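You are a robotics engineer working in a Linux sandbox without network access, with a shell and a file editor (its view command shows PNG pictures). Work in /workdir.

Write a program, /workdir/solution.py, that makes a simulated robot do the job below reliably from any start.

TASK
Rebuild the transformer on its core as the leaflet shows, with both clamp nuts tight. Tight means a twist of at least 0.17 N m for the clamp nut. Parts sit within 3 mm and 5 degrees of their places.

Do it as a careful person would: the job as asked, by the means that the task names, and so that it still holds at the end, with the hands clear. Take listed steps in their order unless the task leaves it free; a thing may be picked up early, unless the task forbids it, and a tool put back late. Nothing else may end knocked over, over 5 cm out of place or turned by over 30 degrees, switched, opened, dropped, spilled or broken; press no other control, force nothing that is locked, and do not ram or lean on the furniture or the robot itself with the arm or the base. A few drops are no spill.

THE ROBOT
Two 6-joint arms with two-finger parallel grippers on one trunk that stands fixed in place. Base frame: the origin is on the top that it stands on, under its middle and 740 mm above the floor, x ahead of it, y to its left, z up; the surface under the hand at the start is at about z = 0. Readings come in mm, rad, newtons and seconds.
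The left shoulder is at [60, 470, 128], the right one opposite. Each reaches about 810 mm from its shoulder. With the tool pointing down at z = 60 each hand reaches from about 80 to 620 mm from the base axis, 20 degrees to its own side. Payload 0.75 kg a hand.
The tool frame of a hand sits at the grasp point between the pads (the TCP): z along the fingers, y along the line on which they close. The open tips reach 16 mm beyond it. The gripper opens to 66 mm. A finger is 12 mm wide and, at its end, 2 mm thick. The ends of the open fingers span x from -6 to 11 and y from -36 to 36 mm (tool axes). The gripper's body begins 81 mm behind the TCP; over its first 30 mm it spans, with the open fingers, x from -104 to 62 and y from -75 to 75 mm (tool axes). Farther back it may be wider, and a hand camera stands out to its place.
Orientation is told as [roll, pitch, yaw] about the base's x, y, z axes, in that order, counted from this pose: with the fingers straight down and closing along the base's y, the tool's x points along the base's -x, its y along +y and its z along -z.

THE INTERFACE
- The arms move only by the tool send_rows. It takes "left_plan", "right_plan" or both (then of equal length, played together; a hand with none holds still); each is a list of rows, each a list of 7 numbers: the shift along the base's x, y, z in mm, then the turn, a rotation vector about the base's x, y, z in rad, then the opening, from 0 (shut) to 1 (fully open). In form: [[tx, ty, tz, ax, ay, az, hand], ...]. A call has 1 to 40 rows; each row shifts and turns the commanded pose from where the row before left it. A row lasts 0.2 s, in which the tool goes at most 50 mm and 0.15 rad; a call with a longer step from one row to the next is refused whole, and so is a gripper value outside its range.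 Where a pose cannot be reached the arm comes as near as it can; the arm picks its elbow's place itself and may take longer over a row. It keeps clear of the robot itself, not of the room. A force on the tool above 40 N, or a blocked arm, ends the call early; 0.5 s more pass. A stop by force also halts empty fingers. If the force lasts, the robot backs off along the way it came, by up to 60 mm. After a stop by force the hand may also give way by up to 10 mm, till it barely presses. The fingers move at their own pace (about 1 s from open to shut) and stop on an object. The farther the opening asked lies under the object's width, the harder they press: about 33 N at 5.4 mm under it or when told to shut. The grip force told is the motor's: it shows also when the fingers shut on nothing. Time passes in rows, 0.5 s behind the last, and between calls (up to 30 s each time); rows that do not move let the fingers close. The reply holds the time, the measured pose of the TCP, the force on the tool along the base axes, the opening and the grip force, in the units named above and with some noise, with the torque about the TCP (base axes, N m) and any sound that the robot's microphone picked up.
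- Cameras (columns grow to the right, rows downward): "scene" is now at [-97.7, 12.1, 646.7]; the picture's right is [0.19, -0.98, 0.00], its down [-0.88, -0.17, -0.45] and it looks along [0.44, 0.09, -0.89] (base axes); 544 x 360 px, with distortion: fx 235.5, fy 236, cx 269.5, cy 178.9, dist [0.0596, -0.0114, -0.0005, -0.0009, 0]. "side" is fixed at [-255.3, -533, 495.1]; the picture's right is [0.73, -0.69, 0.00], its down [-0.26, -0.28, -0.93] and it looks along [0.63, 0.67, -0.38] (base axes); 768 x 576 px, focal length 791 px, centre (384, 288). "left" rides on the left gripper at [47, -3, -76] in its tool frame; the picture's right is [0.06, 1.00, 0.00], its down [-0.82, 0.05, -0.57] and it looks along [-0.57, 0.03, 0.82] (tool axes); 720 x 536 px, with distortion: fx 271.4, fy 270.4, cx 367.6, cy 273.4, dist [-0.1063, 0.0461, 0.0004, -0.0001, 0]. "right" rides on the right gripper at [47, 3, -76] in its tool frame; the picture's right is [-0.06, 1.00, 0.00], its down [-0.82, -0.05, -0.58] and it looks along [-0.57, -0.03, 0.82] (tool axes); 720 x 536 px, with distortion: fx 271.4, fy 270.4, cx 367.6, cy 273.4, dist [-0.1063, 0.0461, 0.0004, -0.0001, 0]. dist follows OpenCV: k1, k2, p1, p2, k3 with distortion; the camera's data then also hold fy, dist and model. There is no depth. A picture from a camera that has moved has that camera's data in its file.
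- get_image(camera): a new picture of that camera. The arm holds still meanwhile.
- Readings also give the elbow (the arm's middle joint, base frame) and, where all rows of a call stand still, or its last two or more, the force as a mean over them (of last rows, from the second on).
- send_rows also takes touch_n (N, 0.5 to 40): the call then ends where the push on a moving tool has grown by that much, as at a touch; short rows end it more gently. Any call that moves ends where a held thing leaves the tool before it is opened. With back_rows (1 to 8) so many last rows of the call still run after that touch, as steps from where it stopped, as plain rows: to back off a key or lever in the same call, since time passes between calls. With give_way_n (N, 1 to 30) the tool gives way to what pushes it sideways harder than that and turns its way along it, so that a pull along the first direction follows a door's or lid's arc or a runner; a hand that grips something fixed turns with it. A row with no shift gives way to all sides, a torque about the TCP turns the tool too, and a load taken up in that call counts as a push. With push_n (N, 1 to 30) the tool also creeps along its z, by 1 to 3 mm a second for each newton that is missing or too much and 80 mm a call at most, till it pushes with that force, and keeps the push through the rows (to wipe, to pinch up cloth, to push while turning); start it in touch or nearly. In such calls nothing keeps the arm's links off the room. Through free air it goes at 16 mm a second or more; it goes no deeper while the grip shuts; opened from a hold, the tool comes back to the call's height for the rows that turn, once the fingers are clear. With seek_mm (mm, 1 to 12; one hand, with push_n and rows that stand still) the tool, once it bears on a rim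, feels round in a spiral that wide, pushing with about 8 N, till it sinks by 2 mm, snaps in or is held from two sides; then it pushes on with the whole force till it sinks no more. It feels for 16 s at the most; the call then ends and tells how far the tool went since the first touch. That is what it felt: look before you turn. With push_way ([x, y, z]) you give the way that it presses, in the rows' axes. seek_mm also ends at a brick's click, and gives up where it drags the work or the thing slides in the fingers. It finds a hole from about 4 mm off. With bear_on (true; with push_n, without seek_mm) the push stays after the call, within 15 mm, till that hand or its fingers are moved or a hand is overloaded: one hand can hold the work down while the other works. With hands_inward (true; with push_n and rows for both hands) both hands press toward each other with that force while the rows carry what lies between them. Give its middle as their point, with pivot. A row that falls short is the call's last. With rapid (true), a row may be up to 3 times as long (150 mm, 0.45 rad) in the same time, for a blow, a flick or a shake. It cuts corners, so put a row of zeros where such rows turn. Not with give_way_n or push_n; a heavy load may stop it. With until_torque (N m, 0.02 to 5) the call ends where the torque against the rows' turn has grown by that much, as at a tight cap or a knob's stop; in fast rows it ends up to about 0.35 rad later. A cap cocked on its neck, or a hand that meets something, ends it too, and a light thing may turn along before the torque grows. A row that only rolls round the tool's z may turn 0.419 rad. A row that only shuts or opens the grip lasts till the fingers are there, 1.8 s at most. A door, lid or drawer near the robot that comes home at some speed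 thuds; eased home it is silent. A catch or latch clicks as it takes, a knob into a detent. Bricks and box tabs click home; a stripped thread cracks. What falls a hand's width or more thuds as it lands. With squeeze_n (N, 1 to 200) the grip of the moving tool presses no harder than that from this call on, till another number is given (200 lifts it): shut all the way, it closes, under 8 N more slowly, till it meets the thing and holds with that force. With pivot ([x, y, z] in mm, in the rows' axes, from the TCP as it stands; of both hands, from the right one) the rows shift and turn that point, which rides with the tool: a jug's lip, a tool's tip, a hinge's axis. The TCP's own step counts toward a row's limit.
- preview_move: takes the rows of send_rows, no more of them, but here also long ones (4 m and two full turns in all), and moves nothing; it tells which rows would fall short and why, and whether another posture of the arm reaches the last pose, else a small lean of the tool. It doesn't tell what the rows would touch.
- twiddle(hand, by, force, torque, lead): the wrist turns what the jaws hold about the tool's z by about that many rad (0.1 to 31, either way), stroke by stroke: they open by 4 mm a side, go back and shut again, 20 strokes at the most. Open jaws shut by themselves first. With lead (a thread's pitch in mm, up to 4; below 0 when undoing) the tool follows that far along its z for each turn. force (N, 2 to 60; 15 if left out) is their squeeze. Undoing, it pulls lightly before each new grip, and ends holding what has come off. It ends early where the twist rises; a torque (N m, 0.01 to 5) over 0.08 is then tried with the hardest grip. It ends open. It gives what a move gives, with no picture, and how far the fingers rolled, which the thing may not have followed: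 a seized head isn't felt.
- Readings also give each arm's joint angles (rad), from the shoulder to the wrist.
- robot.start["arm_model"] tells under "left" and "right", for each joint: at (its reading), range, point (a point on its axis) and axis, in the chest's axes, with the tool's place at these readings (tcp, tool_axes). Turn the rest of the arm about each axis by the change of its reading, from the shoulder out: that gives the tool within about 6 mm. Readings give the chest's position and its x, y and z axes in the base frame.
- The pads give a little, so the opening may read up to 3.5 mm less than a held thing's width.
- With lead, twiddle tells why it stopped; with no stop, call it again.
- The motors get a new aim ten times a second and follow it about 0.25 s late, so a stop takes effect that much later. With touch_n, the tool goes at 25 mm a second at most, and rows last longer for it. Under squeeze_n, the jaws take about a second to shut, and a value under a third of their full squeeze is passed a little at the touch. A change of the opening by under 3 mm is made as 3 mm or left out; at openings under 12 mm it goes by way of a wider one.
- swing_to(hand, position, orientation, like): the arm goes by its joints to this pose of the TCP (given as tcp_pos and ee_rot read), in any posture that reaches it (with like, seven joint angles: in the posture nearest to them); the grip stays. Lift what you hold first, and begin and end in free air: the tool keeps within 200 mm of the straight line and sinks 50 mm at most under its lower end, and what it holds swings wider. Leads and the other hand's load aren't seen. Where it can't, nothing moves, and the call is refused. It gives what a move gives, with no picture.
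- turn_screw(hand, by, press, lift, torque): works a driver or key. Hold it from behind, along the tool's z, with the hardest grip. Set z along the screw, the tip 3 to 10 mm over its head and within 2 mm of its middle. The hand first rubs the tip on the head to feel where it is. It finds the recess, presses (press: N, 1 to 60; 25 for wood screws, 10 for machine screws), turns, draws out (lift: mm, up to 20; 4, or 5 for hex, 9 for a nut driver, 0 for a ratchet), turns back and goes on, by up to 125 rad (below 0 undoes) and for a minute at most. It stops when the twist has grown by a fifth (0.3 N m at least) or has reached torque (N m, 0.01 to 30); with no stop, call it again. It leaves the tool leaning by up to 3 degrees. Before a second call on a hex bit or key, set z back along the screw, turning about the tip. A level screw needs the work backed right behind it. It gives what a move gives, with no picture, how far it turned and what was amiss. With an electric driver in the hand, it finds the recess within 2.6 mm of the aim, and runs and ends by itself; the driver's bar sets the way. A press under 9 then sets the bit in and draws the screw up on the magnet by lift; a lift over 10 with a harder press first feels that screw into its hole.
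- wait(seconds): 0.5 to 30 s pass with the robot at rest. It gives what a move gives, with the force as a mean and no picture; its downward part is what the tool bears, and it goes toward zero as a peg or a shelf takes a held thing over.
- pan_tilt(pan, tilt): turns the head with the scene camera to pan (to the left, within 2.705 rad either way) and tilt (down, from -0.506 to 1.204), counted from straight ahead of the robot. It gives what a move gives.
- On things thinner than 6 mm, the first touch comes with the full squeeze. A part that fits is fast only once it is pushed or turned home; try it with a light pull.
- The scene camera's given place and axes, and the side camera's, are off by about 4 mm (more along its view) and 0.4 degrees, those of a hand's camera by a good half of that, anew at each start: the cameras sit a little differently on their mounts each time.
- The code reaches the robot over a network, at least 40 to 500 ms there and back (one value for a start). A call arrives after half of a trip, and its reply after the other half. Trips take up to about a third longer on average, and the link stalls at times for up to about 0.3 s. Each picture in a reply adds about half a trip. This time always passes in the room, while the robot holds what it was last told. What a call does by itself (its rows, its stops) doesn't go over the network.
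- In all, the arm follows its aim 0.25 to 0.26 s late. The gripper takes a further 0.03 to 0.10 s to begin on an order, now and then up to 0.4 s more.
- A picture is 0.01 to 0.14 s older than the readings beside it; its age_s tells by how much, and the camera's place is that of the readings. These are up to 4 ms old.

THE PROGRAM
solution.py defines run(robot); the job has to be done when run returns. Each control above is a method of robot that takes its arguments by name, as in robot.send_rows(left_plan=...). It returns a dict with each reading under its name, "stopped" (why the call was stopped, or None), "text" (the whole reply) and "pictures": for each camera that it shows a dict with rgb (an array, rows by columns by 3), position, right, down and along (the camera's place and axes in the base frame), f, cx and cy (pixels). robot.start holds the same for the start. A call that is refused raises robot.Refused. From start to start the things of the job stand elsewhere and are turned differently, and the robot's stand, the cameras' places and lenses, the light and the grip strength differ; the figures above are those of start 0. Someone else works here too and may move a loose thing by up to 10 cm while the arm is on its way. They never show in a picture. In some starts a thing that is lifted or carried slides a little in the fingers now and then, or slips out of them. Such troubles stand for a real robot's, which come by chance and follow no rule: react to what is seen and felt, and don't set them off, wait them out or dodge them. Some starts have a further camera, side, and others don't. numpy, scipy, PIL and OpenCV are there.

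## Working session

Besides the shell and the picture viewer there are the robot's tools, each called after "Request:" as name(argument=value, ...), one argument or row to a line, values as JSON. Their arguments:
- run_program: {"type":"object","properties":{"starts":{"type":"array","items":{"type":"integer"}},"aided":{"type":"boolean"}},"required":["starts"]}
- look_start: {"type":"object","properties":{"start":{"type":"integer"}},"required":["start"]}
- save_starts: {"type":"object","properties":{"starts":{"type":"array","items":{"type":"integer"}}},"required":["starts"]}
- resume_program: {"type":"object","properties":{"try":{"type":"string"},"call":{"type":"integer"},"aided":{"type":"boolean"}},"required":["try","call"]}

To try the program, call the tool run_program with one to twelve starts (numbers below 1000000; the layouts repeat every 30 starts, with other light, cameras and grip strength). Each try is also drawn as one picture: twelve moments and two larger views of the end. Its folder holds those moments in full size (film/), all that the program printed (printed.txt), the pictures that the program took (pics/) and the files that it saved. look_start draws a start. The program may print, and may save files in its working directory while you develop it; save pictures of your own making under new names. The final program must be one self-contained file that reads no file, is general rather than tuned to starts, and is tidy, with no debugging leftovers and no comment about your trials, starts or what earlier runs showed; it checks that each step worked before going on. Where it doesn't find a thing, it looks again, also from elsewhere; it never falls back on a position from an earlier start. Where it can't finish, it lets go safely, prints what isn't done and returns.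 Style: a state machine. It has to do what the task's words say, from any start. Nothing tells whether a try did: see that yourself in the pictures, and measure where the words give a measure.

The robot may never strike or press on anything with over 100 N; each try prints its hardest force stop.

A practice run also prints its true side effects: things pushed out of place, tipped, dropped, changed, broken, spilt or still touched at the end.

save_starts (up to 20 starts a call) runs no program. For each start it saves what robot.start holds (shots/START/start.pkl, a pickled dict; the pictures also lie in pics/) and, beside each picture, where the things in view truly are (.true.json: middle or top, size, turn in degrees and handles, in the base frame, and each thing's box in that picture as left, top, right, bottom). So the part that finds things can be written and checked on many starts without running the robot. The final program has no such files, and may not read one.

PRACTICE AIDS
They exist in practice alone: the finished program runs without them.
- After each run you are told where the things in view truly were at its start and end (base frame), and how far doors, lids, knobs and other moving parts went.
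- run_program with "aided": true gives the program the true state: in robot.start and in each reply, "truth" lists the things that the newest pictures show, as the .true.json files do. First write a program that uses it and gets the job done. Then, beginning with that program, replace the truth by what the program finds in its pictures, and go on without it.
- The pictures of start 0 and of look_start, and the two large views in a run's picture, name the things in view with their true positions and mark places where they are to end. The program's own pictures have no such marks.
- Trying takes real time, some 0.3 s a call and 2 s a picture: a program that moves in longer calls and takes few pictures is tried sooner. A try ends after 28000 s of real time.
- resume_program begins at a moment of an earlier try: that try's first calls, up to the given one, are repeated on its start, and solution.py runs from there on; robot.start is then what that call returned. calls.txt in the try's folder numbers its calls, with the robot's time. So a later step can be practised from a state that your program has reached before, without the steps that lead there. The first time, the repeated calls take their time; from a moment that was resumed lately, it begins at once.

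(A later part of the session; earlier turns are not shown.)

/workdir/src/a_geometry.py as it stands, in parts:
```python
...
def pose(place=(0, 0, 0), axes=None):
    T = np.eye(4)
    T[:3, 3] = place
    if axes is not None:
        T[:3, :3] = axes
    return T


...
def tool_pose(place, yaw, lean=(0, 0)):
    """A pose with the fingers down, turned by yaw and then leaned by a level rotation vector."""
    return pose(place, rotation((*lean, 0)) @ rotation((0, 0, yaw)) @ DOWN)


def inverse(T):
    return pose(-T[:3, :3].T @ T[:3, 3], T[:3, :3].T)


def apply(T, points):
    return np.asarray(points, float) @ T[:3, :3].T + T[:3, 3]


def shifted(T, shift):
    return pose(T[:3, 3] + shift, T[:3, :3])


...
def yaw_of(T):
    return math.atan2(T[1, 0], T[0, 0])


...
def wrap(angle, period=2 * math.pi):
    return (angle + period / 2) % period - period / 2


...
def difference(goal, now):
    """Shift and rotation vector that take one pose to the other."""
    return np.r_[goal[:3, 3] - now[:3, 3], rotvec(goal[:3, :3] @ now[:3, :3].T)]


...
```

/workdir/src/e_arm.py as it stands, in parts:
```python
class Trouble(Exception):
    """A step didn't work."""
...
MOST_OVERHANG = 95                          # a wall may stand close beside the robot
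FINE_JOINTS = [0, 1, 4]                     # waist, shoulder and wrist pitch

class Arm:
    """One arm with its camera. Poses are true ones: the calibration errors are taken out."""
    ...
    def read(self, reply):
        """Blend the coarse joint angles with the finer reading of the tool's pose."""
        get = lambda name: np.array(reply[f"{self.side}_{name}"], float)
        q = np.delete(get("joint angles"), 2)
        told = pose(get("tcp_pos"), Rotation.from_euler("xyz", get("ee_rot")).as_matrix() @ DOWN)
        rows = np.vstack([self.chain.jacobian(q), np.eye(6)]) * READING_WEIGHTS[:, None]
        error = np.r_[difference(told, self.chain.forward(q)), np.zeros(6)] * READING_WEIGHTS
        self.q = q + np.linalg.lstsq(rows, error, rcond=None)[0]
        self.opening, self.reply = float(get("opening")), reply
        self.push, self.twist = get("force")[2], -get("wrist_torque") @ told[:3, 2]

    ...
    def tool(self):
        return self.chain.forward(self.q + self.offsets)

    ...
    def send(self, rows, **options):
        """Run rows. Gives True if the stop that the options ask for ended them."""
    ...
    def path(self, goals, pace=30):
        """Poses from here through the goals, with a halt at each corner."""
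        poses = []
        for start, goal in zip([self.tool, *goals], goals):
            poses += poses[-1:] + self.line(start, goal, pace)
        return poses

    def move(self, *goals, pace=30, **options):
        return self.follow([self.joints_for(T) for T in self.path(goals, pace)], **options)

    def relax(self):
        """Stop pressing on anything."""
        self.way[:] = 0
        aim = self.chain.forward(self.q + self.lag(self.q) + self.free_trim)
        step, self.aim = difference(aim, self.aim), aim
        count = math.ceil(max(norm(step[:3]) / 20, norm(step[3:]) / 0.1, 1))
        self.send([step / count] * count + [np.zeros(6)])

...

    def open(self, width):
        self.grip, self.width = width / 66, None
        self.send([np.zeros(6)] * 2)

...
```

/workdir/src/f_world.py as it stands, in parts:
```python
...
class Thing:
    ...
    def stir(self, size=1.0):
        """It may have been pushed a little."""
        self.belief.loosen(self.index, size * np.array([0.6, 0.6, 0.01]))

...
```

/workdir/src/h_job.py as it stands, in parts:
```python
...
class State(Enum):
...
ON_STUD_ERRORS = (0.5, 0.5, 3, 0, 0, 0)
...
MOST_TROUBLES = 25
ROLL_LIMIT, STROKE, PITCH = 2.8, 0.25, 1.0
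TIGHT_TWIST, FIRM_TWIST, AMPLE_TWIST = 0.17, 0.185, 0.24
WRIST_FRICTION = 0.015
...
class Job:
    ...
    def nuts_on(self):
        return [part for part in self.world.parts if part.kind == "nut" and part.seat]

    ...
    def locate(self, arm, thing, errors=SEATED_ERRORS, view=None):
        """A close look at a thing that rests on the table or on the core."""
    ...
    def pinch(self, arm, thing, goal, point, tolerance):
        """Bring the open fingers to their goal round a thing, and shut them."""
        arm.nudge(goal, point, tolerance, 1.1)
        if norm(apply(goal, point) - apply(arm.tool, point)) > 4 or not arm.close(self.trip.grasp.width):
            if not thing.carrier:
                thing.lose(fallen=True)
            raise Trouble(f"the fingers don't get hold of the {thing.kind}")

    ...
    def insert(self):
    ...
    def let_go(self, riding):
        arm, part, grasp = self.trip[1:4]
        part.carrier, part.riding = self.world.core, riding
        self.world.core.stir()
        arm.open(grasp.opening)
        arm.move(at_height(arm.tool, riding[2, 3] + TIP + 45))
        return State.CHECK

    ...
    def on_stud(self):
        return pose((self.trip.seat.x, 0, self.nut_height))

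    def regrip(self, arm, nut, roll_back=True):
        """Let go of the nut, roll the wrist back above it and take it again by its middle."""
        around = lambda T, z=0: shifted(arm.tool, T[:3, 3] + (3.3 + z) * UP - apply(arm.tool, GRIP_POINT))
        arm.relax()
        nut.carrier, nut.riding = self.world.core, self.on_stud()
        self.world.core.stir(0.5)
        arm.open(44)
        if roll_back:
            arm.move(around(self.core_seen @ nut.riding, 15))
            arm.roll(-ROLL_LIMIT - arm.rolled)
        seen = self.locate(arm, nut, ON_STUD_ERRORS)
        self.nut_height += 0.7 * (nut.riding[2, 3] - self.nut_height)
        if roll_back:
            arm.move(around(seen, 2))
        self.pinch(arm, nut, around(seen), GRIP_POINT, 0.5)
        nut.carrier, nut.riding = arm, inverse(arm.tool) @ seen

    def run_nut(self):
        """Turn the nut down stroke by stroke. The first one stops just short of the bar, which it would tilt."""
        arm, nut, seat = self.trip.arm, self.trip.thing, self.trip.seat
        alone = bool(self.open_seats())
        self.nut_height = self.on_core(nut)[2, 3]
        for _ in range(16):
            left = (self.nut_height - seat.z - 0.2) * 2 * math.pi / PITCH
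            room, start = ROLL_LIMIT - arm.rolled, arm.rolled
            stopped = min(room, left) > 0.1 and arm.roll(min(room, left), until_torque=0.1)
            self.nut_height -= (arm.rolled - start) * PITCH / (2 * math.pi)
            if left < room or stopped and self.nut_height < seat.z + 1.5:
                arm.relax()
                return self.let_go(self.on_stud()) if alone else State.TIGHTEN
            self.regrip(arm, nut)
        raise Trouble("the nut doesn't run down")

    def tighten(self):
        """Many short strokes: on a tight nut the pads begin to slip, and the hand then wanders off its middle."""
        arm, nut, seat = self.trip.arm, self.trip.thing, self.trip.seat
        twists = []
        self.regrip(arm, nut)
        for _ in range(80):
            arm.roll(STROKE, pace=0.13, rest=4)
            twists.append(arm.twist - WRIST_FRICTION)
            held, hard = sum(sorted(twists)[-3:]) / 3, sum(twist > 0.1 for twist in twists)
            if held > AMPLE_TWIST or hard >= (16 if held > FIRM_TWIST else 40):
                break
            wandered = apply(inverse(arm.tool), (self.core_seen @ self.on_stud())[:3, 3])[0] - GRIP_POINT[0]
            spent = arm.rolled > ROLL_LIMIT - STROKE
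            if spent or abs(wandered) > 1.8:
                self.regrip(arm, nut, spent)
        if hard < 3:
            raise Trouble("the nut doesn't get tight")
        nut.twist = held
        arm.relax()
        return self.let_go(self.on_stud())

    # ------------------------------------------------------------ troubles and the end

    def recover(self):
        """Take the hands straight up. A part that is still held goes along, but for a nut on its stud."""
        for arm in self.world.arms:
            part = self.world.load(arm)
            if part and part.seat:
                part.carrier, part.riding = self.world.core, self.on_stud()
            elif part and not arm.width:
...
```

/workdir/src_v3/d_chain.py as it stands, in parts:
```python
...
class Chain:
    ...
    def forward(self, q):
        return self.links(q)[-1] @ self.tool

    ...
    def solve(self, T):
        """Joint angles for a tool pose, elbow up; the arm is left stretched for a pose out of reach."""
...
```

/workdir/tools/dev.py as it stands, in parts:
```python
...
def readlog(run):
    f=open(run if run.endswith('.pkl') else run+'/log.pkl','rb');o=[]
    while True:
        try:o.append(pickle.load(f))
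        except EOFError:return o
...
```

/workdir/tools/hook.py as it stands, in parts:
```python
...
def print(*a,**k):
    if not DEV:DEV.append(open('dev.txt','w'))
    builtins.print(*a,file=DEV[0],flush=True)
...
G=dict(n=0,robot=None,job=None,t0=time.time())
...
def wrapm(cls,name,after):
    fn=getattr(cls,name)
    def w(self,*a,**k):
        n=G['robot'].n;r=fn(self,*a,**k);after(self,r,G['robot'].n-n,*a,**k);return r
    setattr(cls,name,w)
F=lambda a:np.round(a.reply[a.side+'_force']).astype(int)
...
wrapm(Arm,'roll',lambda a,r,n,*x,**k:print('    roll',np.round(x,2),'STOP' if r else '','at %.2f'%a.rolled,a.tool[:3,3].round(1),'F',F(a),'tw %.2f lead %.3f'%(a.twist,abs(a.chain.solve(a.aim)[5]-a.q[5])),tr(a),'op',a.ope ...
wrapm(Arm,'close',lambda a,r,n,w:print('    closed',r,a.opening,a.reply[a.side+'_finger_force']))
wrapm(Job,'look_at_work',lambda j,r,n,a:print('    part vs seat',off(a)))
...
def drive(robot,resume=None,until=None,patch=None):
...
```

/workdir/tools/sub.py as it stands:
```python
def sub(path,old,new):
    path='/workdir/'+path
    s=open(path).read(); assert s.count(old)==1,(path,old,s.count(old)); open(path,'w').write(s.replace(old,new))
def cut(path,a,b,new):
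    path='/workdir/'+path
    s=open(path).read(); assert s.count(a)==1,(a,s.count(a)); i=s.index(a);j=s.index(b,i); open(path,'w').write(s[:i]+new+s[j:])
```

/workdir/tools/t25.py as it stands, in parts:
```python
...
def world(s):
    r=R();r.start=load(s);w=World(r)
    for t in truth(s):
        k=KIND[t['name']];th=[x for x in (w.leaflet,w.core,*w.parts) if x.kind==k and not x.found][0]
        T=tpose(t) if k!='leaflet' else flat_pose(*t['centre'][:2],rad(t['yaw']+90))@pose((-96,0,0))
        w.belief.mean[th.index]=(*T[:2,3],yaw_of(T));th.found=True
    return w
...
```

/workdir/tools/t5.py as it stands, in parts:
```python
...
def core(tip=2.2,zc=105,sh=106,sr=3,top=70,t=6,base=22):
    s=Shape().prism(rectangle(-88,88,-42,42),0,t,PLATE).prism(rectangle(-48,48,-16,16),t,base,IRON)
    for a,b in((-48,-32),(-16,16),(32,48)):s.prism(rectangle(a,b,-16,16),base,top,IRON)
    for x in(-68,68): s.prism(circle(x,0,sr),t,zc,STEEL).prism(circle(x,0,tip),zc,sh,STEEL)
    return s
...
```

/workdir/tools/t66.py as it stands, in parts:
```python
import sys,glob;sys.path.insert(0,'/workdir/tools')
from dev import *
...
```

Request:
resume_program(
  try="033_start21",
  call=594,
  aided=true,
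)

```text
start 21: the program ran to its end; ended at 1284 s after 277 calls; force stops 0; side effects: none; picture: runs/037_start21/film.png
truly, at the start (base frame, mm): transformer core middle [332.0, -25.0, 53.0], turned -84.0 degrees; bare winding middle [333.0, 136.0, 10.0], turned 133.0 degrees; taped winding middle [403.0, -191.0, 10.0], turned -54.0 degrees; iron yoke middle [151.0, -50.0, 8.0], turned 89.0 degrees; clamp bar middle [433.0, 34.0, 5.0], turned -90.0 degrees; small iron shunt middle [207.0, -168.0, 5.0], turned 59.0 degrees; small iron shunt middle [479.0, -107.0, 5.0], turned -81.0 degrees; clamp nut middle [230.0, 3.0, 7.0], turned -104.0 degrees; clamp nut middle [234.0, -47.0, 7.0], turned 103.0 degrees; leaflet middle [620.0, -23.0, 133.0], turned -89.0 degrees
truly, at the end (base frame, mm): transformer core middle [332.0, -24.0, 53.0], turned -85.0 degrees; bare winding middle [333.0, -25.0, 33.0], turned 95.0 degrees; taped winding middle [332.0, -24.0, 61.0], turned 96.0 degrees; iron yoke middle [333.0, -24.0, 79.0], turned 95.0 degrees; clamp bar middle [332.0, -25.0, 92.0], turned -84.0 degrees; small iron shunt middle [334.0, -47.0, 47.0], turned 96.0 degrees; small iron shunt middle [331.0, 0.0, 47.0], turned -85.0 degrees; clamp nut middle [326.0, 44.0, 104.0], turned 174.0 degrees; clamp nut middle [338.0, -92.0, 104.0], turned 25.0 degrees; leaflet middle [620.0, -23.0, 133.0], turned -89.0 degrees
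slow 334:0.05(0.7) 320:0.06(0.7) 306:0.10(0.8) 291:0.10(0.7) 278:0.11(0.8) 263:0.13(1.1) 250:0.13(1.0) 244:0.13(-0.3) 243:0.17(-0.7) 239:0.18(-2.6)
push12(4 dips) 239:0.15/10 229:0.06/9 219:0.07/9 209:0.08/9 199:0.12/9 188:0.14/12 S [ 0.5 -0.1 -0.9]
free 188:0.12/0 188:0.19/0 188:0.16/0 188:0.15/0 188:0.18/0 188:0.18/0 S [ 1.6 -0.1  5.4]
push12(4 dips) 188:0.08/9 180:0.05/11 171:0.10/12 160:0.08/11 150:0.11/9 139:0.08/6 S [ 1.4 -0.6 -1. ]
free 140:0.16/4 140:0.18/2 140:0.15/0 140:0.15/0 140:0.21/0 140:0.15/2 S [ 0.8 -0.2  2. ]
push22(9 dips) 138:0.16/17 127:0.11/18 117:0.14/20 109:0.30/18 109:0.35/19 109:0.28/22 S [-0.6 -0.5 -1.1]
free 109:0.15/0 109:0.23/0 109:0.16/0 109:0.19/0 wander S [-5.7 -0.3  4.2]
push22(12 dips) 109:0.26/23 109:0.27/25 109:0.30/26 109:0.30/25 109:0.48/30 109:0.32/25 S [-2.7 -0.4 -1.2]
push22(10 dips) 109:0.21/22 109:0.26/22 109:0.30/24 109:0.39/27 109:0.46/25 109:0.29/29 S [-2.5 -0.4 -1.2]
push22(12 dips) 109:0.27/24 109:0.29/21 109:0.26/22 109:0.29/22 109:0.43/25 109:0.40/25 S [ 2.9 -0.4 -1.2]
free 109:0.17/2 109:0.24/3 109:0.22/4 109:0.22/8 wander S [-6.  -0.2  3.3]
undo 110:-0.12/4 110:-0.17/7 110:-0.20/6 110:-0.14/2 110:-0.17/5 110:-0.16/3 S [-0.5  0.3  1.3]
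up nut 110.0 a45 tw 0.00 F [ 1  2 -5] S [-3.9 -1.2 42.7] tilt [0.  0.1] op 44.3 
c871 Not done: a nut isn't tightened
real 546 s
```

```bash
cd /workdir && grep -n "roll \[ *-\?0.18\]\|roll \[0.18\]" runs/037_start21/dev.txt | awk '{print}' | cut -c1-170 | sed 's/ore 53[^ ]* //; s/bar 92[^ ]* //' | head -80
```

```text
21:    roll [0.18]  at -0.39 [341.7 -90.6 113.8] F [-2 -2 10] tw 0.15 lead 0.034 nut 104/173/0 nut 104/154/0 op 23.3 
22:    roll [0.18]  at -0.20 [341.8 -90.7 113.6] F [-3 -4  9] tw 0.06 lead 0.023 nut 104/173/0 nut 104/144/0 op 23.3 
23:    roll [0.18]  at -0.02 [342.  -90.8 113.6] F [-2 -3  9] tw 0.07 lead 0.024 nut 104/173/0 nut 104/134/0 op 23.3 
24:    roll [0.18]  at 0.16 [342.1 -91.  113.6] F [ 0 -3  9] tw 0.08 lead 0.027 nut 104/173/0 nut 104/124/0 op 23.3 
25:    roll [0.18]  at 0.34 [342.2 -91.1 113.5] F [-2 -5  9] tw 0.12 lead 0.027 nut 104/173/0 nut 104/114/0 op 23.3 
26:    roll [0.18]  at 0.52 [342.3 -91.3 113.4] F [ 3  1 12] tw 0.14 lead 0.028 nut 104/173/0 nut 104/103/0 op 23.3 
34:    roll [0.18]  at -0.39 [341.7 -90.8 119. ] F [2 4 0] tw 0.12 lead 0.030 nut 104/173/0 nut 104/103/0 op 23.3 
35:    roll [0.18]  at -0.21 [341.7 -90.5 119.2] F [3 3 0] tw 0.19 lead 0.033 nut 104/173/0 nut 104/103/0 op 23.1 
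36:    roll [0.18]  at -0.02 [342.  -90.6 119.4] F [4 4 0] tw 0.16 lead 0.028 nut 104/173/0 nut 104/103/0 op 23.3 
37:    roll [0.18]  at 0.16 [342.2 -90.7 119.4] F [4 5 0] tw 0.15 lead 0.028 nut 104/173/0 nut 104/103/0 op 23.3 
38:    roll [0.18]  at 0.34 [342.7 -91.  119.6] F [2 2 0] tw 0.18 lead 0.027 nut 104/173/0 nut 104/103/0 op 23.1 
39:    roll [0.18]  at 0.51 [343.2 -91.2 119.8] F [3 2 1] tw 0.18 lead 0.032 nut 104/173/0 nut 104/103/0 op 23.3 
51:    roll [0.18]  at -0.38 [341.7 -90.2 113.7] F [-2 -2 10] tw 0.08 lead 0.026 nut 104/173/0 nut 104/103/0 op 23.3 
52:    roll [0.18]  at -0.20 [342.  -90.1 113.4] F [ 2  2 12] tw 0.05 lead 0.021 nut 104/173/0 nut 104/95/0 op 23.3 
53:    roll [0.18]  at -0.03 [342.7 -90.1 113.3] F [ 3  2 13] tw 0.10 lead 0.028 nut 104/173/0 nut 104/86/0 op 23.3 
54:    roll [0.18]  at 0.16 [342.8 -90.4 113.3] F [-1 -2 12] tw 0.08 lead 0.027 nut 104/173/0 nut 104/75/0 op 23.3 
55:    roll [0.18]  at 0.34 [343.1 -90.7 113.3] F [ 0 -3 10] tw 0.11 lead 0.025 nut 104/173/0 nut 104/65/0 op 23.3 
56:    roll [0.18]  at 0.52 [343.1 -90.8 113.3] F [-5 -8  7] tw 0.08 lead 0.024 nut 104/173/0 nut 104/54/0 op 23.3 
64:    roll [0.18]  at -0.39 [342.  -90.1 116.7] F [2 0 4] tw 0.16 lead 0.035 nut 104/173/0 nut 104/55/0 op 23.1 
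65:    roll [0.18]  at -0.21 [342.  -90.6 116.6] F [1 0 2] tw 0.18 lead 0.035 nut 104/173/0 nut 104/55/0 op 23.3 
66:    roll [0.18]  at -0.02 [342.2 -90.7 116.3] F [ 0 -1  0] tw 0.15 lead 0.031 nut 104/173/0 nut 104/55/0 op 23.3 
67:    roll [0.18]  at 0.15 [342.4 -90.8 116.2] F [-1 -1 -1] tw 0.15 lead 0.034 nut 104/173/0 nut 104/55/0 op 23.1 
68:    roll [0.18]  at 0.33 [342.1 -91.4 116.3] F [-1 -2  0] tw 0.21 lead 0.038 nut 104/173/0 nut 104/55/0 op 23.3 
69:    roll [0.18]  at 0.52 [342.6 -91.3 116.2] F [2 2 2] tw 0.15 lead 0.028 nut 104/173/0 nut 104/55/0 op 23.3 
86:    roll [0.18]  at -0.39 [342.5 -88.9 113.2] F [-2 -4 18] tw 0.16 lead 0.031 nut 104/173/0 nut 104/53/0 op 23.1 
87:    roll [0.18]  at -0.21 [342.9 -89.1 113.1] F [-2 -4 18] tw 0.11 lead 0.026 nut 104/173/0 nut 104/42/0 op 23.1 
88:    roll [0.18]  at -0.03 [343.3 -89.4 113.1] F [-2 -2 21] tw 0.14 lead 0.032 nut 104/173/0 nut 104/32/0 op 23.1 
89:    roll [0.18]  at 0.13 [343.6 -89.7 113.1] F [-4 -6 18] tw 0.30 lead 0.049 nut 104/173/0 nut 104/24/0 op 23.1 
90:    roll [0.18]  at 0.30 [343.  -90.7 113.2] F [-4 -7 20] tw 0.35 lead 0.055 nut 104/173/0 nut 104/24/0 op 23.3 
91:    roll [0.18]  at 0.49 [341.5 -91.4 113.2] F [-1 -4 23] tw 0.28 lead 0.046 nut 104/173/0 nut 104/24/0 op 23.3 
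99:    roll [0.18]  at -0.39 [341.6 -91.2 118.5] F [6 8 0] tw 0.15 lead 0.031 nut 104/173/0 nut 104/24/0 op 23.1 
100:    roll [0.18]  at -0.22 [340.9 -92.5 118.5] F [6 6 0] tw 0.23 lead 0.037 nut 104/173/0 nut 104/24/0 op 23.1 
101:    roll [0.18]  at -0.04 [339.4 -93.9 118.5] F [4 5 0] tw 0.16 lead 0.037 nut 104/173/0 nut 104/24/0 op 22.9 
102:    roll [0.18]  at 0.15 [337.7 -94.7 118.6] F [1 2 0] tw 0.19 lead 0.035 nut 104/173/0 nut 104/24/0 op 22.5 
122:    roll [0.18]  at -0.40 [341.7 -90.5 113.2] F [ -7 -10  24] tw 0.26 lead 0.043 nut 104/173/0 nut 104/24/0 op 23.1 
123:    roll [0.18]  at -0.23 [342.1 -90.2 113.1] F [-6 -9 25] tw 0.27 lead 0.046 nut 104/173/0 nut 104/24/0 op 23.3 
124:    roll [0.18]  at -0.05 [342.1 -91.  112.9] F [-5 -7 26] tw 0.30 lead 0.052 nut 104/173/0 nut 104/24/0 op 23.3 
125:    roll [0.18]  at 0.13 [341.8 -91.2 113. ] F [ -8 -10  25] tw 0.30 lead 0.052 nut 104/173/0 nut 104/24/0 op 23.1 
126:    roll [0.18]  at 0.30 [341.  -91.6 112.9] F [-4 -7 31] tw 0.48 lead 0.063 nut 104/173/0 nut 104/24/0 op 23.3 
127:    roll [0.18]  at 0.49 [339.6 -92.2 113.1] F [-10 -16  26] tw 0.32 lead 0.051 nut 104/173/0 nut 104/24/0 op 23.1 
145:    roll [0.18]  at -0.39 [341.9 -90.7 113.1] F [ -8 -11  23] tw 0.21 lead 0.037 nut 104/173/0 nut 104/24/0 op 23.1 
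146:    roll [0.18]  at -0.22 [342.1 -90.4 113.1] F [-6 -9 22] tw 0.26 lead 0.041 nut 104/173/0 nut 104/24/0 op 23.3 
147:    roll [0.18]  at -0.04 [342.4 -90.4 113.2] F [-4 -8 24] tw 0.30 lead 0.042 nut 104/173/0 nut 104/24/0 op 23.3 
148:    roll [0.18]  at 0.13 [342.3 -90.7 113.1] F [-2 -5 28] tw 0.39 lead 0.056 nut 104/173/0 nut 104/24/0 op 23.1 
149:    roll [0.18]  at 0.30 [341.4 -91.5 113.1] F [ -8 -11  26] tw 0.46 lead 0.062 nut 104/173/0 nut 104/24/0 op 23.3 
150:    roll [0.18]  at 0.50 [339.9 -92.  113.1] F [ -6 -10  30] tw 0.29 lead 0.046 nut 104/173/0 nut 104/24/0 op 23.1 
170:    roll [0.18]  at -0.40 [342.3 -89.2 113.1] F [-4 -6 24] tw 0.27 lead 0.039 nut 104/174/0 nut 104/24/0 op 23.1 
171:    roll [0.18]  at -0.22 [343.1 -88.4 113.2] F [-7 -9 22] tw 0.29 lead 0.046 nut 104/174/0 nut 104/24/0 op 23.3 
172:    roll [0.18]  at -0.04 [344.2 -88.4 112.9] F [-5 -6 22] tw 0.26 lead 0.040 nut 104/174/0 nut 104/24/0 op 23.3 
173:    roll [0.18]  at 0.13 [344.7 -89.  112.9] F [-6 -8 22] tw 0.29 lead 0.049 nut 104/174/0 nut 104/24/0 op 23.1 
174:    roll [0.18]  at 0.30 [345.4 -89.  113. ] F [ 0 -3 25] tw 0.43 lead 0.060 nut 104/174/0 nut 104/24/0 op 23.3 
175:    roll [0.18]  at 0.49 [344.8 -90.1 113.1] F [-2 -4 26] tw 0.40 lead 0.055 nut 104/174/0 nut 104/24/0 op 23.5 
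183:    roll [0.18]  at -0.39 [341.6 -91.5 118. ] F [2 3 3] tw 0.17 lead 0.029 nut 104/174/0 nut 104/24/0 op 23.1 
184:    roll [0.18]  at -0.21 [341.2 -92.3 118. ] F [-1 -1  3] tw 0.24 lead 0.036 nut 104/174/0 nut 104/24/0 op 23.1 
185:    roll [0.18]  at -0.04 [339.7 -93.7 117.7] F [-4 -3  5] tw 0.22 lead 0.039 nut 104/174/0 nut 104/24/0 op 23.1 
186:    roll [0.18]  at 0.14 [337.9 -94.6 117.9] F [-4 -5  8] tw 0.22 lead 0.041 nut 104/174/0 nut 104/24/0 op 22.5 
194:    roll [-0.18]  at -0.71 [341.6 -90.6 117.3] F [-2  1  5] tw -0.12 lead 0.008 nut 104/174/0 nut 104/25/0 op 23.3 
195:    roll [-0.18]  at -0.89 [341.5 -90.  116.8] F [5 6 8] tw -0.17 lead 0.010 nut 104/174/0 nut 104/25/0 op 23.1 
196:    roll [-0.18]  at -1.06 [341.2 -90.2 116.4] F [1 4 6] tw -0.20 lead 0.012 nut 104/174/0 nut 104/25/0 op 23.3 
197:    roll [-0.18]  at -1.25 [341.2 -90.6 115.8] F [1 3 3] tw -0.14 lead 0.002 nut 104/174/0 nut 104/25/0 op 23.3 
198:    roll [-0.18]  at -1.43 [341.2 -90.7 115.7] F [3 7 5] tw -0.17 lead 0.002 nut 104/174/0 nut 104/25/0 op 23.1 
199:    roll [-0.18]  at -1.61 [341.6 -91.4 115.6] F [4 7 4] tw -0.16 lead 0.010 nut 104/174/0 nut 104/25/0 op 23.3 
```

```bash
cd /workdir && cp -r src src_v4 && cat > /tmp/ed.py <<'E'
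import sys;sys.path.insert(0,'/workdir/tools')
from sub import *
cut('src/h_job.py','    def regrip(self, arm, nut, roll_back=True):','    def run_nut(self):','''    def regrip(self, arm, nut, roll, tips):
        """Let go of the nut, roll the wrist above it, and take it again with the fingertips so far over the bar."""
        def around(T, z):
            upright = tool_pose((0, 0, 0), yaw_of(arm.tool @ pose(axes=DOWN)))
            return shifted(upright, T[:3, 3] + z * UP - apply(upright, GRIP_POINT))

        rolled = arm.rolled + roll
        arm.relax()
        nut.carrier, nut.riding = self.world.core, self.on_stud()
        self.world.core.stir(0.5)
        arm.open(44)
        arm.move(around(self.core_seen @ nut.riding, 18))
        arm.roll(rolled - arm.rolled)
        seen = self.locate(arm, nut, ON_STUD_ERRORS)
        self.nut_height += 0.7 * (nut.riding[2, 3] - self.nut_height)
        arm.move(around(seen, tips + 2.5))
        self.pinch(arm, nut, around(seen, tips), GRIP_POINT, 0.5)
        nut.carrier, nut.riding = arm, inverse(arm.tool) @ seen

''')
sub('src/h_job.py','''            self.regrip(arm, nut)
        raise Trouble("the nut doesn't run down")''','''            self.regrip(arm, nut, -ROLL_LIMIT - arm.rolled, 3.3)
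        raise Trouble("the nut doesn't run down")''')
cut('src/h_job.py','    def tighten(self):','    # ------------------------------------------------------------ troubles','''    def pressed_stroke(self, arm, nut):
        """One stroke with the fingertips pressing on the bar, across its corner. Gives the twists felt."""
        closing = yaw_of(inverse(self.core_seen) @ arm.tool) + QUARTER
        self.regrip(arm, nut, wrap(closing - STROKE_START + arm.rolled, QUARTER) - arm.rolled, 1.8)
        arm.press(BAR_PUSH)
        twists = []
        for _ in range(6):
            arm.roll(STROKE / 6, pace=0.09, rest=3)
            twists.append(arm.twist)
            if abs(apply(inverse(arm.tool), (self.core_seen @ self.on_stud())[:3, 3])[0] - GRIP_POINT[0]) > 3:
                break
        return twists

    def tighten(self):
        """The bar rubs on the nut and would stop it short, so it is held down till the pads slip on the nut."""
        arm, nut = self.trip.arm, self.trip.thing
        slips = 0
        for _ in range(12):
            twists = self.pressed_stroke(arm, nut)
            slips += np.mean(twists) > 0.1 + 0.0065 * arm.squeeze
            if slips == 3:
                break
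        else:
            raise Trouble("the nut doesn't get tight")
        nut.twist = np.mean(twists)
        arm.relax()
        return self.let_go(self.on_stud())

''')
sub('src/h_job.py','''ROLL_LIMIT, STROKE, PITCH = 2.8, 0.25, 1.0
''','''ROLL_LIMIT, PITCH = 2.8, 1.0
STROKE_START, STROKE = rad(70), rad(60)     # of the closing line against the bar, where both fingertips rest on it
BAR_PUSH = 24
''')
sub('src/e_arm.py','''        self.opening, self.reply = float(get("opening")), reply
''','''        self.opening, self.squeeze, self.reply = float(get("opening")), float(get("finger_force")), reply
''')
sub('src/e_arm.py','''    def open(self, width):''','''    def press(self, force):
        """Bear down by the shoulder alone, which doesn't make the fingertips skid."""
        reach = norm((self.tool[:3, 3] - self.chain.shoulder)[:2])
        for _ in range(7):
            if self.push > force - 2:
                break
            turn = np.eye(6)[1] * min(force - self.push, 10) * reach / SHOULDER_STIFFNESS
            aim = self.chain.forward(self.chain.solve(self.aim) + turn)
            step, self.aim = difference(aim, self.aim), aim
            self.send([step / 2] * 2 + [np.zeros(6)] * 3)

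    def open(self, width):''')
sub('src/e_arm.py','''FINE_JOINTS =''','''SHOULDER_STIFFNESS = 180000                 # N mm for each rad
FINE_JOINTS =''')
sub('tools/hook.py',"wrapm(Arm,'close'","wrapm(Arm,'press',lambda a,r,n,f:print('    press',n,'calls',a.tool[:3,3].round(1),'F',F(a),'lead',((a.chain.solve(a.aim)-a.q)*1000).round(),'tilt',np.degrees(a.tool[2,:2]).round(1)))\nwrapm(Arm,'close'")
E
python /tmp/ed.py && cat >> tools/hook.py <<'E'
def nyaw(j):
    arm=j.trip.arm;S=j.core_seen@pose((j.trip.seat.x,0,104));T=arm.reply.get('truth') or []
    ny=[t['yaw'] for t in T if 'nut' in t['name'] and norm(np.array(t['centre'])-S[:3,3])<25];c=[t['yaw'] for t in T if 'core' in t['name']]
    return (ny[0]-c[0]+720)%360 if ny and c else -1
def wander(j):
    return apply(inverse(j.trip.arm.tool),(j.core_seen@j.on_stud())[:3,3])[0]-GRIP_POINT[0]
_roll=Arm.roll;G['rolls']=[]
def roll(a,*x,**k):
    r=_roll(a,*x,**k);j=G['job']
    if j.state.name=='TIGHTEN' and k.get('rest')==3:G['rolls'].append('%d:%.2f/%d'%(nyaw(j),a.twist,a.push))
    return r
Arm.roll=roll
def stroke(j,r,n,a,nut):
    print('  STROKE',a.side,'sq%.0f'%a.squeeze,'mean %.2f'%np.mean(r),' '.join(G['rolls']),'w%.1f'%wander(j),'z%.1f'%apply(inverse(j.core_seen),apply(a.tool,GRIP_POINT))[2],'%d calls'%n);G['rolls'].clear()
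wrapm(Job,'pressed_stroke',stroke)
E
cat > solution.py <<'E'
import sys; sys.path.insert(0,'/workdir/tools')
from hook import *
def patch(j):
    for n in j.nuts_on():n.twist=None
def run(robot):
    drive(robot,resume='033_start21/ck594_TIGHTEN',patch=patch)
E
python -c "
import sys; sys.path.insert(0,'/workdir/tools')
import hook"
```

```text
(no output)
```

Request:
resume_program(
  try="033_start21",
  call=594,
  aided=true,
)

```text
start 21: the program ran to its end; ended at 1263 s after 246 calls; force stops 0; side effects: none; picture: runs/038_start21/film.png
truly, at the start (base frame, mm): transformer core middle [332.0, -25.0, 53.0], turned -84.0 degrees; bare winding middle [333.0, 136.0, 10.0], turned 133.0 degrees; taped winding middle [403.0, -191.0, 10.0], turned -54.0 degrees; iron yoke middle [151.0, -50.0, 8.0], turned 89.0 degrees; clamp bar middle [433.0, 34.0, 5.0], turned -90.0 degrees; small iron shunt middle [207.0, -168.0, 5.0], turned 59.0 degrees; small iron shunt middle [479.0, -107.0, 5.0], turned -81.0 degrees; clamp nut middle [230.0, 3.0, 7.0], turned -104.0 degrees; clamp nut middle [234.0, -47.0, 7.0], turned 103.0 degrees; leaflet middle [620.0, -23.0, 133.0], turned -89.0 degrees
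truly, at the end (base frame, mm): transformer core middle [332.0, -24.0, 53.0], turned -85.0 degrees; bare winding middle [333.0, -25.0, 33.0], turned 95.0 degrees; taped winding middle [332.0, -24.0, 61.0], turned 96.0 degrees; iron yoke middle [333.0, -24.0, 79.0], turned 95.0 degrees; clamp bar middle [332.0, -25.0, 92.0], turned -84.0 degrees; small iron shunt middle [334.0, -48.0, 47.0], turned 96.0 degrees; small iron shunt middle [332.0, 0.0, 47.0], turned -85.0 degrees; clamp nut middle [326.0, 43.0, 104.0], turned 12.0 degrees; clamp nut middle [339.0, -92.0, 104.0], turned -8.0 degrees
c840 Done; the nuts hold 0.27 and 0.36 N m.
real 562 s
```

```bash
cd /workdir && grep "STROKE\|==\|press\|!!" runs/038_start21/dev.txt | cut -c1-200
```

```text
== TIGHTEN call 594 1s t=916 
    press 2 calls [341.6 -90.4 113.5] F [ -7 -10  23] lead [ 5. 37. -1. -2. -5. 10.] tilt [0.8 0.1]
  STROKE right sq22 mean 0.22 338:0.14/26 329:0.13/26 319:0.22/26 309:0.24/27 300:0.27/28 291:0.32/24 w0.4 z95.6 16 calls
    press 3 calls [341.7 -91.  113.7] F [-5 -6 25] lead [  0.  45. -10.  -5.  -2.  15.] tilt [-0.1 -0.1]
  STROKE right sq23 mean 0.20 282:0.10/24 272:0.14/25 262:0.21/22 252:0.19/23 243:0.24/24 233:0.30/28 w0.6 z95.6 23 calls
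    press 3 calls [341.8 -89.7 113.4] F [-11 -15  25] lead [  4.  45.   0.  -3. -13.  15.] tilt [0.5 0.3]
  STROKE right sq22 mean 0.33 227:0.26/30 217:0.29/30 207:0.36/27 197:0.33/28 187:0.36/32 177:0.41/27 w1.9 z95.5 19 calls
    press 3 calls [341.8 -89.7 113.3] F [-11 -14  26] lead [  7.  47. -10.  -6.  -3.  16.] tilt [-0.1 -0.1]
  STROKE right sq22 mean 0.22 168:0.16/23 159:0.19/27 149:0.27/29 139:0.21/29 129:0.27/28 119:0.21/24 w1.2 z95.5 21 calls
    press 2 calls [341.8 -90.9 113. ] F [ -8 -12  23] lead [ 0. 42. -2. -5. -3. 15.] tilt [0.6 0.2]
  STROKE right sq22 mean 0.25 111:0.12/24 101:0.17/26 91:0.25/24 83:0.25/29 76:0.37/30 76:0.33/30 w-2.8 z95.4 15 calls
    press 3 calls [342.3 -89.  113.1] F [-10 -13  22] lead [ 3. 42. -6. -4. -9. 14.] tilt [0.2 0. ]
  STROKE right sq22 mean 0.36 76:0.25/24 76:0.36/24 76:0.38/22 76:0.36/26 76:0.40/28 76:0.40/29 w0.1 z95.3 18 calls
== CHECK call 709 268s t=1079 
== PLAN call 710 269s t=1079 
== TAKE call 710 269s t=1079 ('left', 'nut', '', array([328.,  43.]), 'lean 0', 'seat', '0.2')
== RUN_NUT call 719 283s t=1096 
== TIGHTEN call 720 285s t=1098 
    press 3 calls [328.9  43.5 112.8] F [-10  18  23] lead [  4.  39. -13.   1.   8.   7.] tilt [0.4 0.3]
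  STROKE left sq22 mean 0.14 252:0.09/24 243:0.12/21 233:0.14/21 223:0.13/23 213:0.19/25 203:0.16/25 w0.9 z95.1 24 calls
    press 3 calls [330.4  43.2 112.9] F [-11  15  24] lead [  1.  44. -17.   3.   9.   9.] tilt [0.3 0.1]
  STROKE left sq23 mean 0.22 194:0.16/23 185:0.17/25 176:0.22/28 167:0.23/30 158:0.23/27 150:0.33/33 w1.6 z95.0 25 calls
    press 3 calls [329.3  43.4 112.6] F [-5  9 32] lead [  4.  37.   4.   0. -10.   5.] tilt [0.7 0.9]
  STROKE left sq22 mean 0.27 150:0.17/30 148:0.38/26 w3.7 z94.9 14 calls
    press 4 calls [329.4  43.  112.7] F [-11  19  25] lead [ 3. 43. -8.  1. -0.  5.] tilt [0.9 1. ]
  STROKE left sq22 mean 0.23 148:0.22/27 148:0.23/25 w4.2 z94.9 17 calls
    press 3 calls [329.5  43.2 112.6] F [-9 15 24] lead [  2.  41. -11.   3.   4.   4.] tilt [0.4 0.3]
  STROKE left sq22 mean 0.25 146:0.25/20 140:0.25/22 133:0.26/28 w3.5 z95.0 17 calls
    press 3 calls [328.6  43.5 112.7] F [-10  16  22] lead [ -3.  43. -13.   2.   5.   8.] tilt [0.9 0.5]
  STROKE left sq22 mean 0.27 132:0.26/24 124:0.20/25 117:0.26/27 108:0.27/26 102:0.35/26 97:0.28/23 w0.2 z94.9 18 calls
== CHECK call 838 557s t=1258 
== PLAN call 839 559s t=1258 
== FINISH call 839 559s t=1258 
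!! Done; the nuts hold 0.27 and 0.36 N m.
```

```bash
cd /workdir && cat > solution.py <<'E'
import sys; sys.path.insert(0,'/workdir/tools')
from hook import *
lib.SEATS=(lib.SEATS[-1]._replace(z=97.3),)
def ntruth(j):
    arm=j.trip.arm;T=[t for t in arm.reply['truth'] if 'nut' in t['name'] and t['centre'][2]>50]
    return T[0]['centre'][2] if T else -1
def tighten(j):
    arm,nut=j.trip.arm,j.trip.thing;stall=0
    for k in range(6):
        j.regrip(arm,nut,-ROLL_LIMIT-arm.rolled,3.3);out=[];last=-5
        while arm.rolled<ROLL_LIMIT-0.3 and abs(wander(j))<3:
            r=arm.rolled;arm.roll(0.26,pace=0.13,rest=3);y=nyaw(j);out.append('%d:%.2f'%(y,arm.twist))
            if y==last:stall+=1
            else:j.nut_height-=(arm.rolled-r)/2/math.pi
            last=y
            if stall>5:break
        builtins.print('h %.2f true %d'%(j.nut_height,ntruth(j)),' '.join(out),flush=True)
        if stall>5:break
    arm.relax();arm.open(44);arm.move(shifted(arm.tool,40*UP))
    return State.END
Job.tighten=tighten
def run(robot):
    drive(robot)
E
```

```text
(no output)
```

Request:
run_program(
  starts=[21,14],
  aided=true,
)

```text
start 21: the program ran to its end; ended at 340 s after 211 calls; force stops 0; side effects: none; picture: runs/039_start21/film.png
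truly, at the start (base frame, mm): transformer core middle [332.0, -25.0, 53.0], turned -84.0 degrees; bare winding middle [333.0, 136.0, 10.0], turned 133.0 degrees; taped winding middle [403.0, -191.0, 10.0], turned -54.0 degrees; iron yoke middle [151.0, -50.0, 8.0], turned 89.0 degrees; clamp bar middle [433.0, 34.0, 5.0], turned -90.0 degrees; small iron shunt middle [207.0, -168.0, 5.0], turned 59.0 degrees; small iron shunt middle [479.0, -107.0, 5.0], turned -81.0 degrees; clamp nut middle [230.0, 3.0, 7.0], turned -104.0 degrees; clamp nut middle [234.0, -47.0, 7.0], turned 103.0 degrees; leaflet middle [620.0, -23.0, 133.0], turned -89.0 degrees
truly, at the end (base frame, mm): transformer core middle [329.0, -20.0, 53.0], turned -81.0 degrees; bare winding middle [333.0, 136.0, 10.0], turned 133.0 degrees; taped winding middle [403.0, -191.0, 10.0], turned -54.0 degrees; iron yoke middle [151.0, -50.0, 8.0], turned 89.0 degrees; clamp bar middle [433.0, 34.0, 5.0], turned -90.0 degrees; small iron shunt middle [207.0, -168.0, 5.0], turned 59.0 degrees; small iron shunt middle [479.0, -107.0, 5.0], turned -81.0 degrees; clamp nut middle [319.0, 47.0, 104.0], turned -86.0 degrees; clamp nut middle [234.0, -47.0, 7.0], turned 103.0 degrees; leaflet middle [620.0, -23.0, 133.0], turned -89.0 degrees
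h 97.32 true 104 127:0.02 112:0.04 97:0.01 83:0.04 68:0.03 52:0.02 38:0.03 23:0.07 9:0.14 358:0.18
h 97.14 true 104 357:0.17 356:0.04
c173 TIGHTEN: the part slipped out of the fingers
h 95.84 true 104 356:0.14 355:0.18 355:0.10 355:0.21 355:0.14 355:0.19 355:0.16 355:0.16
c211 Not done: a nut isn't tightened
real 303 s

start 14: the program ran to its end; ended at 288 s after 182 calls; force stops 0; side effects: none; picture: runs/039_start14/film.png
truly, at the start (base frame, mm): transformer core middle [341.0, 29.0, 53.0], turned -67.0 degrees; bare winding middle [360.0, 208.0, 10.0], turned 98.0 degrees; taped winding middle [354.0, -216.0, 10.0], turned 165.0 degrees; iron yoke middle [95.0, 216.0, 8.0], turned 81.0 degrees; clamp bar middle [115.0, 48.0, 5.0], turned -108.0 degrees; small iron shunt middle [255.0, -217.0, 5.0], turned 149.0 degrees; small iron shunt middle [214.0, 81.0, 5.0], turned -41.0 degrees; clamp nut middle [284.0, -138.0, 7.0], turned -126.0 degrees; clamp nut middle [209.0, -52.0, 7.0], turned 126.0 degrees; leaflet middle [574.0, 167.0, 133.0], turned -92.0 degrees
truly, at the end (base frame, mm): transformer core middle [339.0, 34.0, 53.0], turned -67.0 degrees; bare winding middle [360.0, 208.0, 10.0], turned 98.0 degrees; taped winding middle [354.0, -216.0, 10.0], turned 165.0 degrees; iron yoke middle [95.0, 216.0, 8.0], turned 81.0 degrees; clamp bar middle [115.0, 48.0, 5.0], turned -108.0 degrees; small iron shunt middle [255.0, -217.0, 5.0], turned 149.0 degrees; small iron shunt middle [214.0, 81.0, 5.0], turned -41.0 degrees; clamp nut middle [284.0, -138.0, 7.0], turned -126.0 degrees; clamp nut middle [313.0, 96.0, 104.0], turned 134.0 degrees; leaflet middle [574.0, 167.0, 133.0], turned -92.0 degrees
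h 96.95 true 104 12:0.04 358:0.05 343:0.02 328:0.03 313:0.04 298:0.04 283:0.05 268:0.01 253:0.03
h 96.85 true 104 239:0.06 224:0.09 210:0.26 203:0.24 201:0.27
h 96.75 true 104 201:0.22 201:0.29 201:0.35
h 96.75 true 104 201:0.23 201:0.30 201:0.20 201:0.27 201:0.21
c182 Not done: a nut isn't tightened
real 256 s
```

```bash
cd /workdir && cat > tools/t67.py <<'E'
import sys,glob;sys.path.insert(0,'/workdir/tools')
from dev import *
def turns(d):
    L=[x for x in readlog(d) if x[0]!='note'];S={}
    for n in range(1,len(L)):
        k,kw,r=L[n]
        if 'truth' not in r:continue
        core=[t for t in r['truth'] if 'core' in t['name']]
        if not core:continue
        c=core[0];a=np.radians(c['yaw']);u=np.array([np.cos(a),np.sin(a)])
        for t in r['truth']:
            if t['name']!='clamp nut':continue
            x=(np.array(t['centre'][:2])-c['centre'][:2])@u;y=np.cross(np.r_[u,0],np.r_[np.array(t['centre'][:2])-c['centre'][:2],0])[2]
            if abs(abs(x)-68)>4 or abs(y)>4 or not 100<t['centre'][2]<114.5:continue
            yaw=t['yaw']-c['yaw'];s=S.setdefault(np.sign(x),dict(last=yaw,tot=0,tr=[],n0=n,z0=t['centre'][2]))
            roll=0
            if k=='send_rows':
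                h=[a for a in kw if a.endswith('plan')][0][:-5]
                if np.linalg.norm(np.array(t['centre'][:2])-r[h+'_tcp_pos'][:2])<30 and r[h+'_opening']<26:
                    roll=np.degrees(r[h+'_joint angles'][6]-L[n-1][2].get(h+'_joint angles',r[h+'_joint angles'])[6]);roll=abs(roll)
            dy=(s['last']-yaw-roll*0.8+180)%360-180+roll*0.8
            s['tot']+=dy;s['last']=yaw;s['tr'].append((n,s['tot'],t['centre'][2]))
    return S
for d in sum((sorted(glob.glob('/workdir/runs/%s_start*'%a)) for a in sys.argv[1:]),[]):
    for side,s in turns(d).items():
        tr=np.array(s['tr']);lo=(tr[:,2]-0.5+tr[:,1]/360)[tr[:,1]>200].max(initial=0);hi=(tr[:,2]+0.5+tr[:,1]/360)[tr[:,1]>200].min(initial=999)
        print(d[-11:],'%+d'%side,'c%d'%s['n0'],'total %.0f deg'%s['tot'],'end z in %.2f..%.2f'%(lo-s['tot']/360,hi-s['tot']/360))
E
python tools/t67.py 039 033 029
```

```text
039_start14 -1 c47 total 2174 deg end z in 103.83..103.98
039_start21 -1 c48 total 2151 deg end z in 103.87..104.09
033_start13 +1 c316 total 2172 deg end z in 103.76..104.21
033_start13 -1 c433 total 2169 deg end z in 103.84..104.11
033_start14 +1 c392 total 2174 deg end z in 103.74..104.11
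033_start14 -1 c475 total 2199 deg end z in 103.75..104.13
033_start15 -1 c332 total 2164 deg end z in 103.94..103.94
033_start15 +1 c435 total 2214 deg end z in 103.68..104.03
033_start16 -1 c323 total 2156 deg end z in 103.80..103.99
033_start16 +1 c413 total 2208 deg end z in 103.70..104.15
033_start19 -1 c359 total 2168 deg end z in 103.85..104.20
033_start19 +1 c462 total 2192 deg end z in 103.78..104.15
033_start20 -1 c294 total 2160 deg end z in 103.92..103.96
033_start20 +1 c374 total 2225 deg end z in 103.60..104.09
033_start21 +1 c282 total 2165 deg end z in 103.83..104.19
033_start21 -1 c367 total 2204 deg end z in 103.70..104.11
033_start22 +1 c320 total 2168 deg end z in 103.84..104.28
033_start22 -1 c412 total 2171 deg end z in 103.82..104.25
033_start24 -1 c339 total 2249 deg end z in 103.58..104.04
033_start24 +1 c445 total 2121 deg end z in 104.06..104.10
/033_start3 +1 c289 total 2169 deg end z in 103.85..104.23
/033_start3 -1 c390 total 2188 deg end z in 103.72..103.91
/033_start6 +1 c393 total 2172 deg end z in 103.77..104.21
/033_start6 -1 c493 total 2171 deg end z in 103.77..103.99
029_start10 -1 c313 total 329 deg end z in 108.50..109.50
029_start10 +1 c373 total 298 deg end z in 108.50..109.50
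029_start11 -1 c256 total 310 deg end z in 108.50..109.50
029_start11 +1 c315 total 316 deg end z in 108.50..109.50
029_start12 +1 c383 total 333 deg end z in 108.50..109.50
029_start12 -1 c453 total 323 deg end z in 108.50..109.50
029_start18 +1 c334 total -22 deg end z in 0.06..999.06
029_start18 -1 c380 total 323 deg end z in 108.50..109.50
029_start28 +1 c317 total 294 deg end z in 108.50..109.50
029_start28 -1 c374 total 300 deg end z in 108.50..109.50
029_start29 +1 c312 total 326 deg end z in 108.50..109.50
029_start29 -1 c372 total 337 deg end z in 108.50..109.50
/029_start4 -1 c297 total 305 deg end z in 108.50..109.50
/029_start4 +1 c355 total 312 deg end z in 108.50..109.50
/029_start7 -1 c364 total 340 deg end z in 108.50..109.50
/029_start7 +1 c431 total 298 deg end z in 108.50..109.50
/029_start8 +1 c356 total 367 deg end z in 109.50..109.50
/029_start8 -1 c413 total 322 deg end z in 108.50..109.50
/029_start9 +1 c347 total 316 deg end z in 108.50..109.50
/029_start9 -1 c409 total 297 deg end z in 108.50..109.50
```

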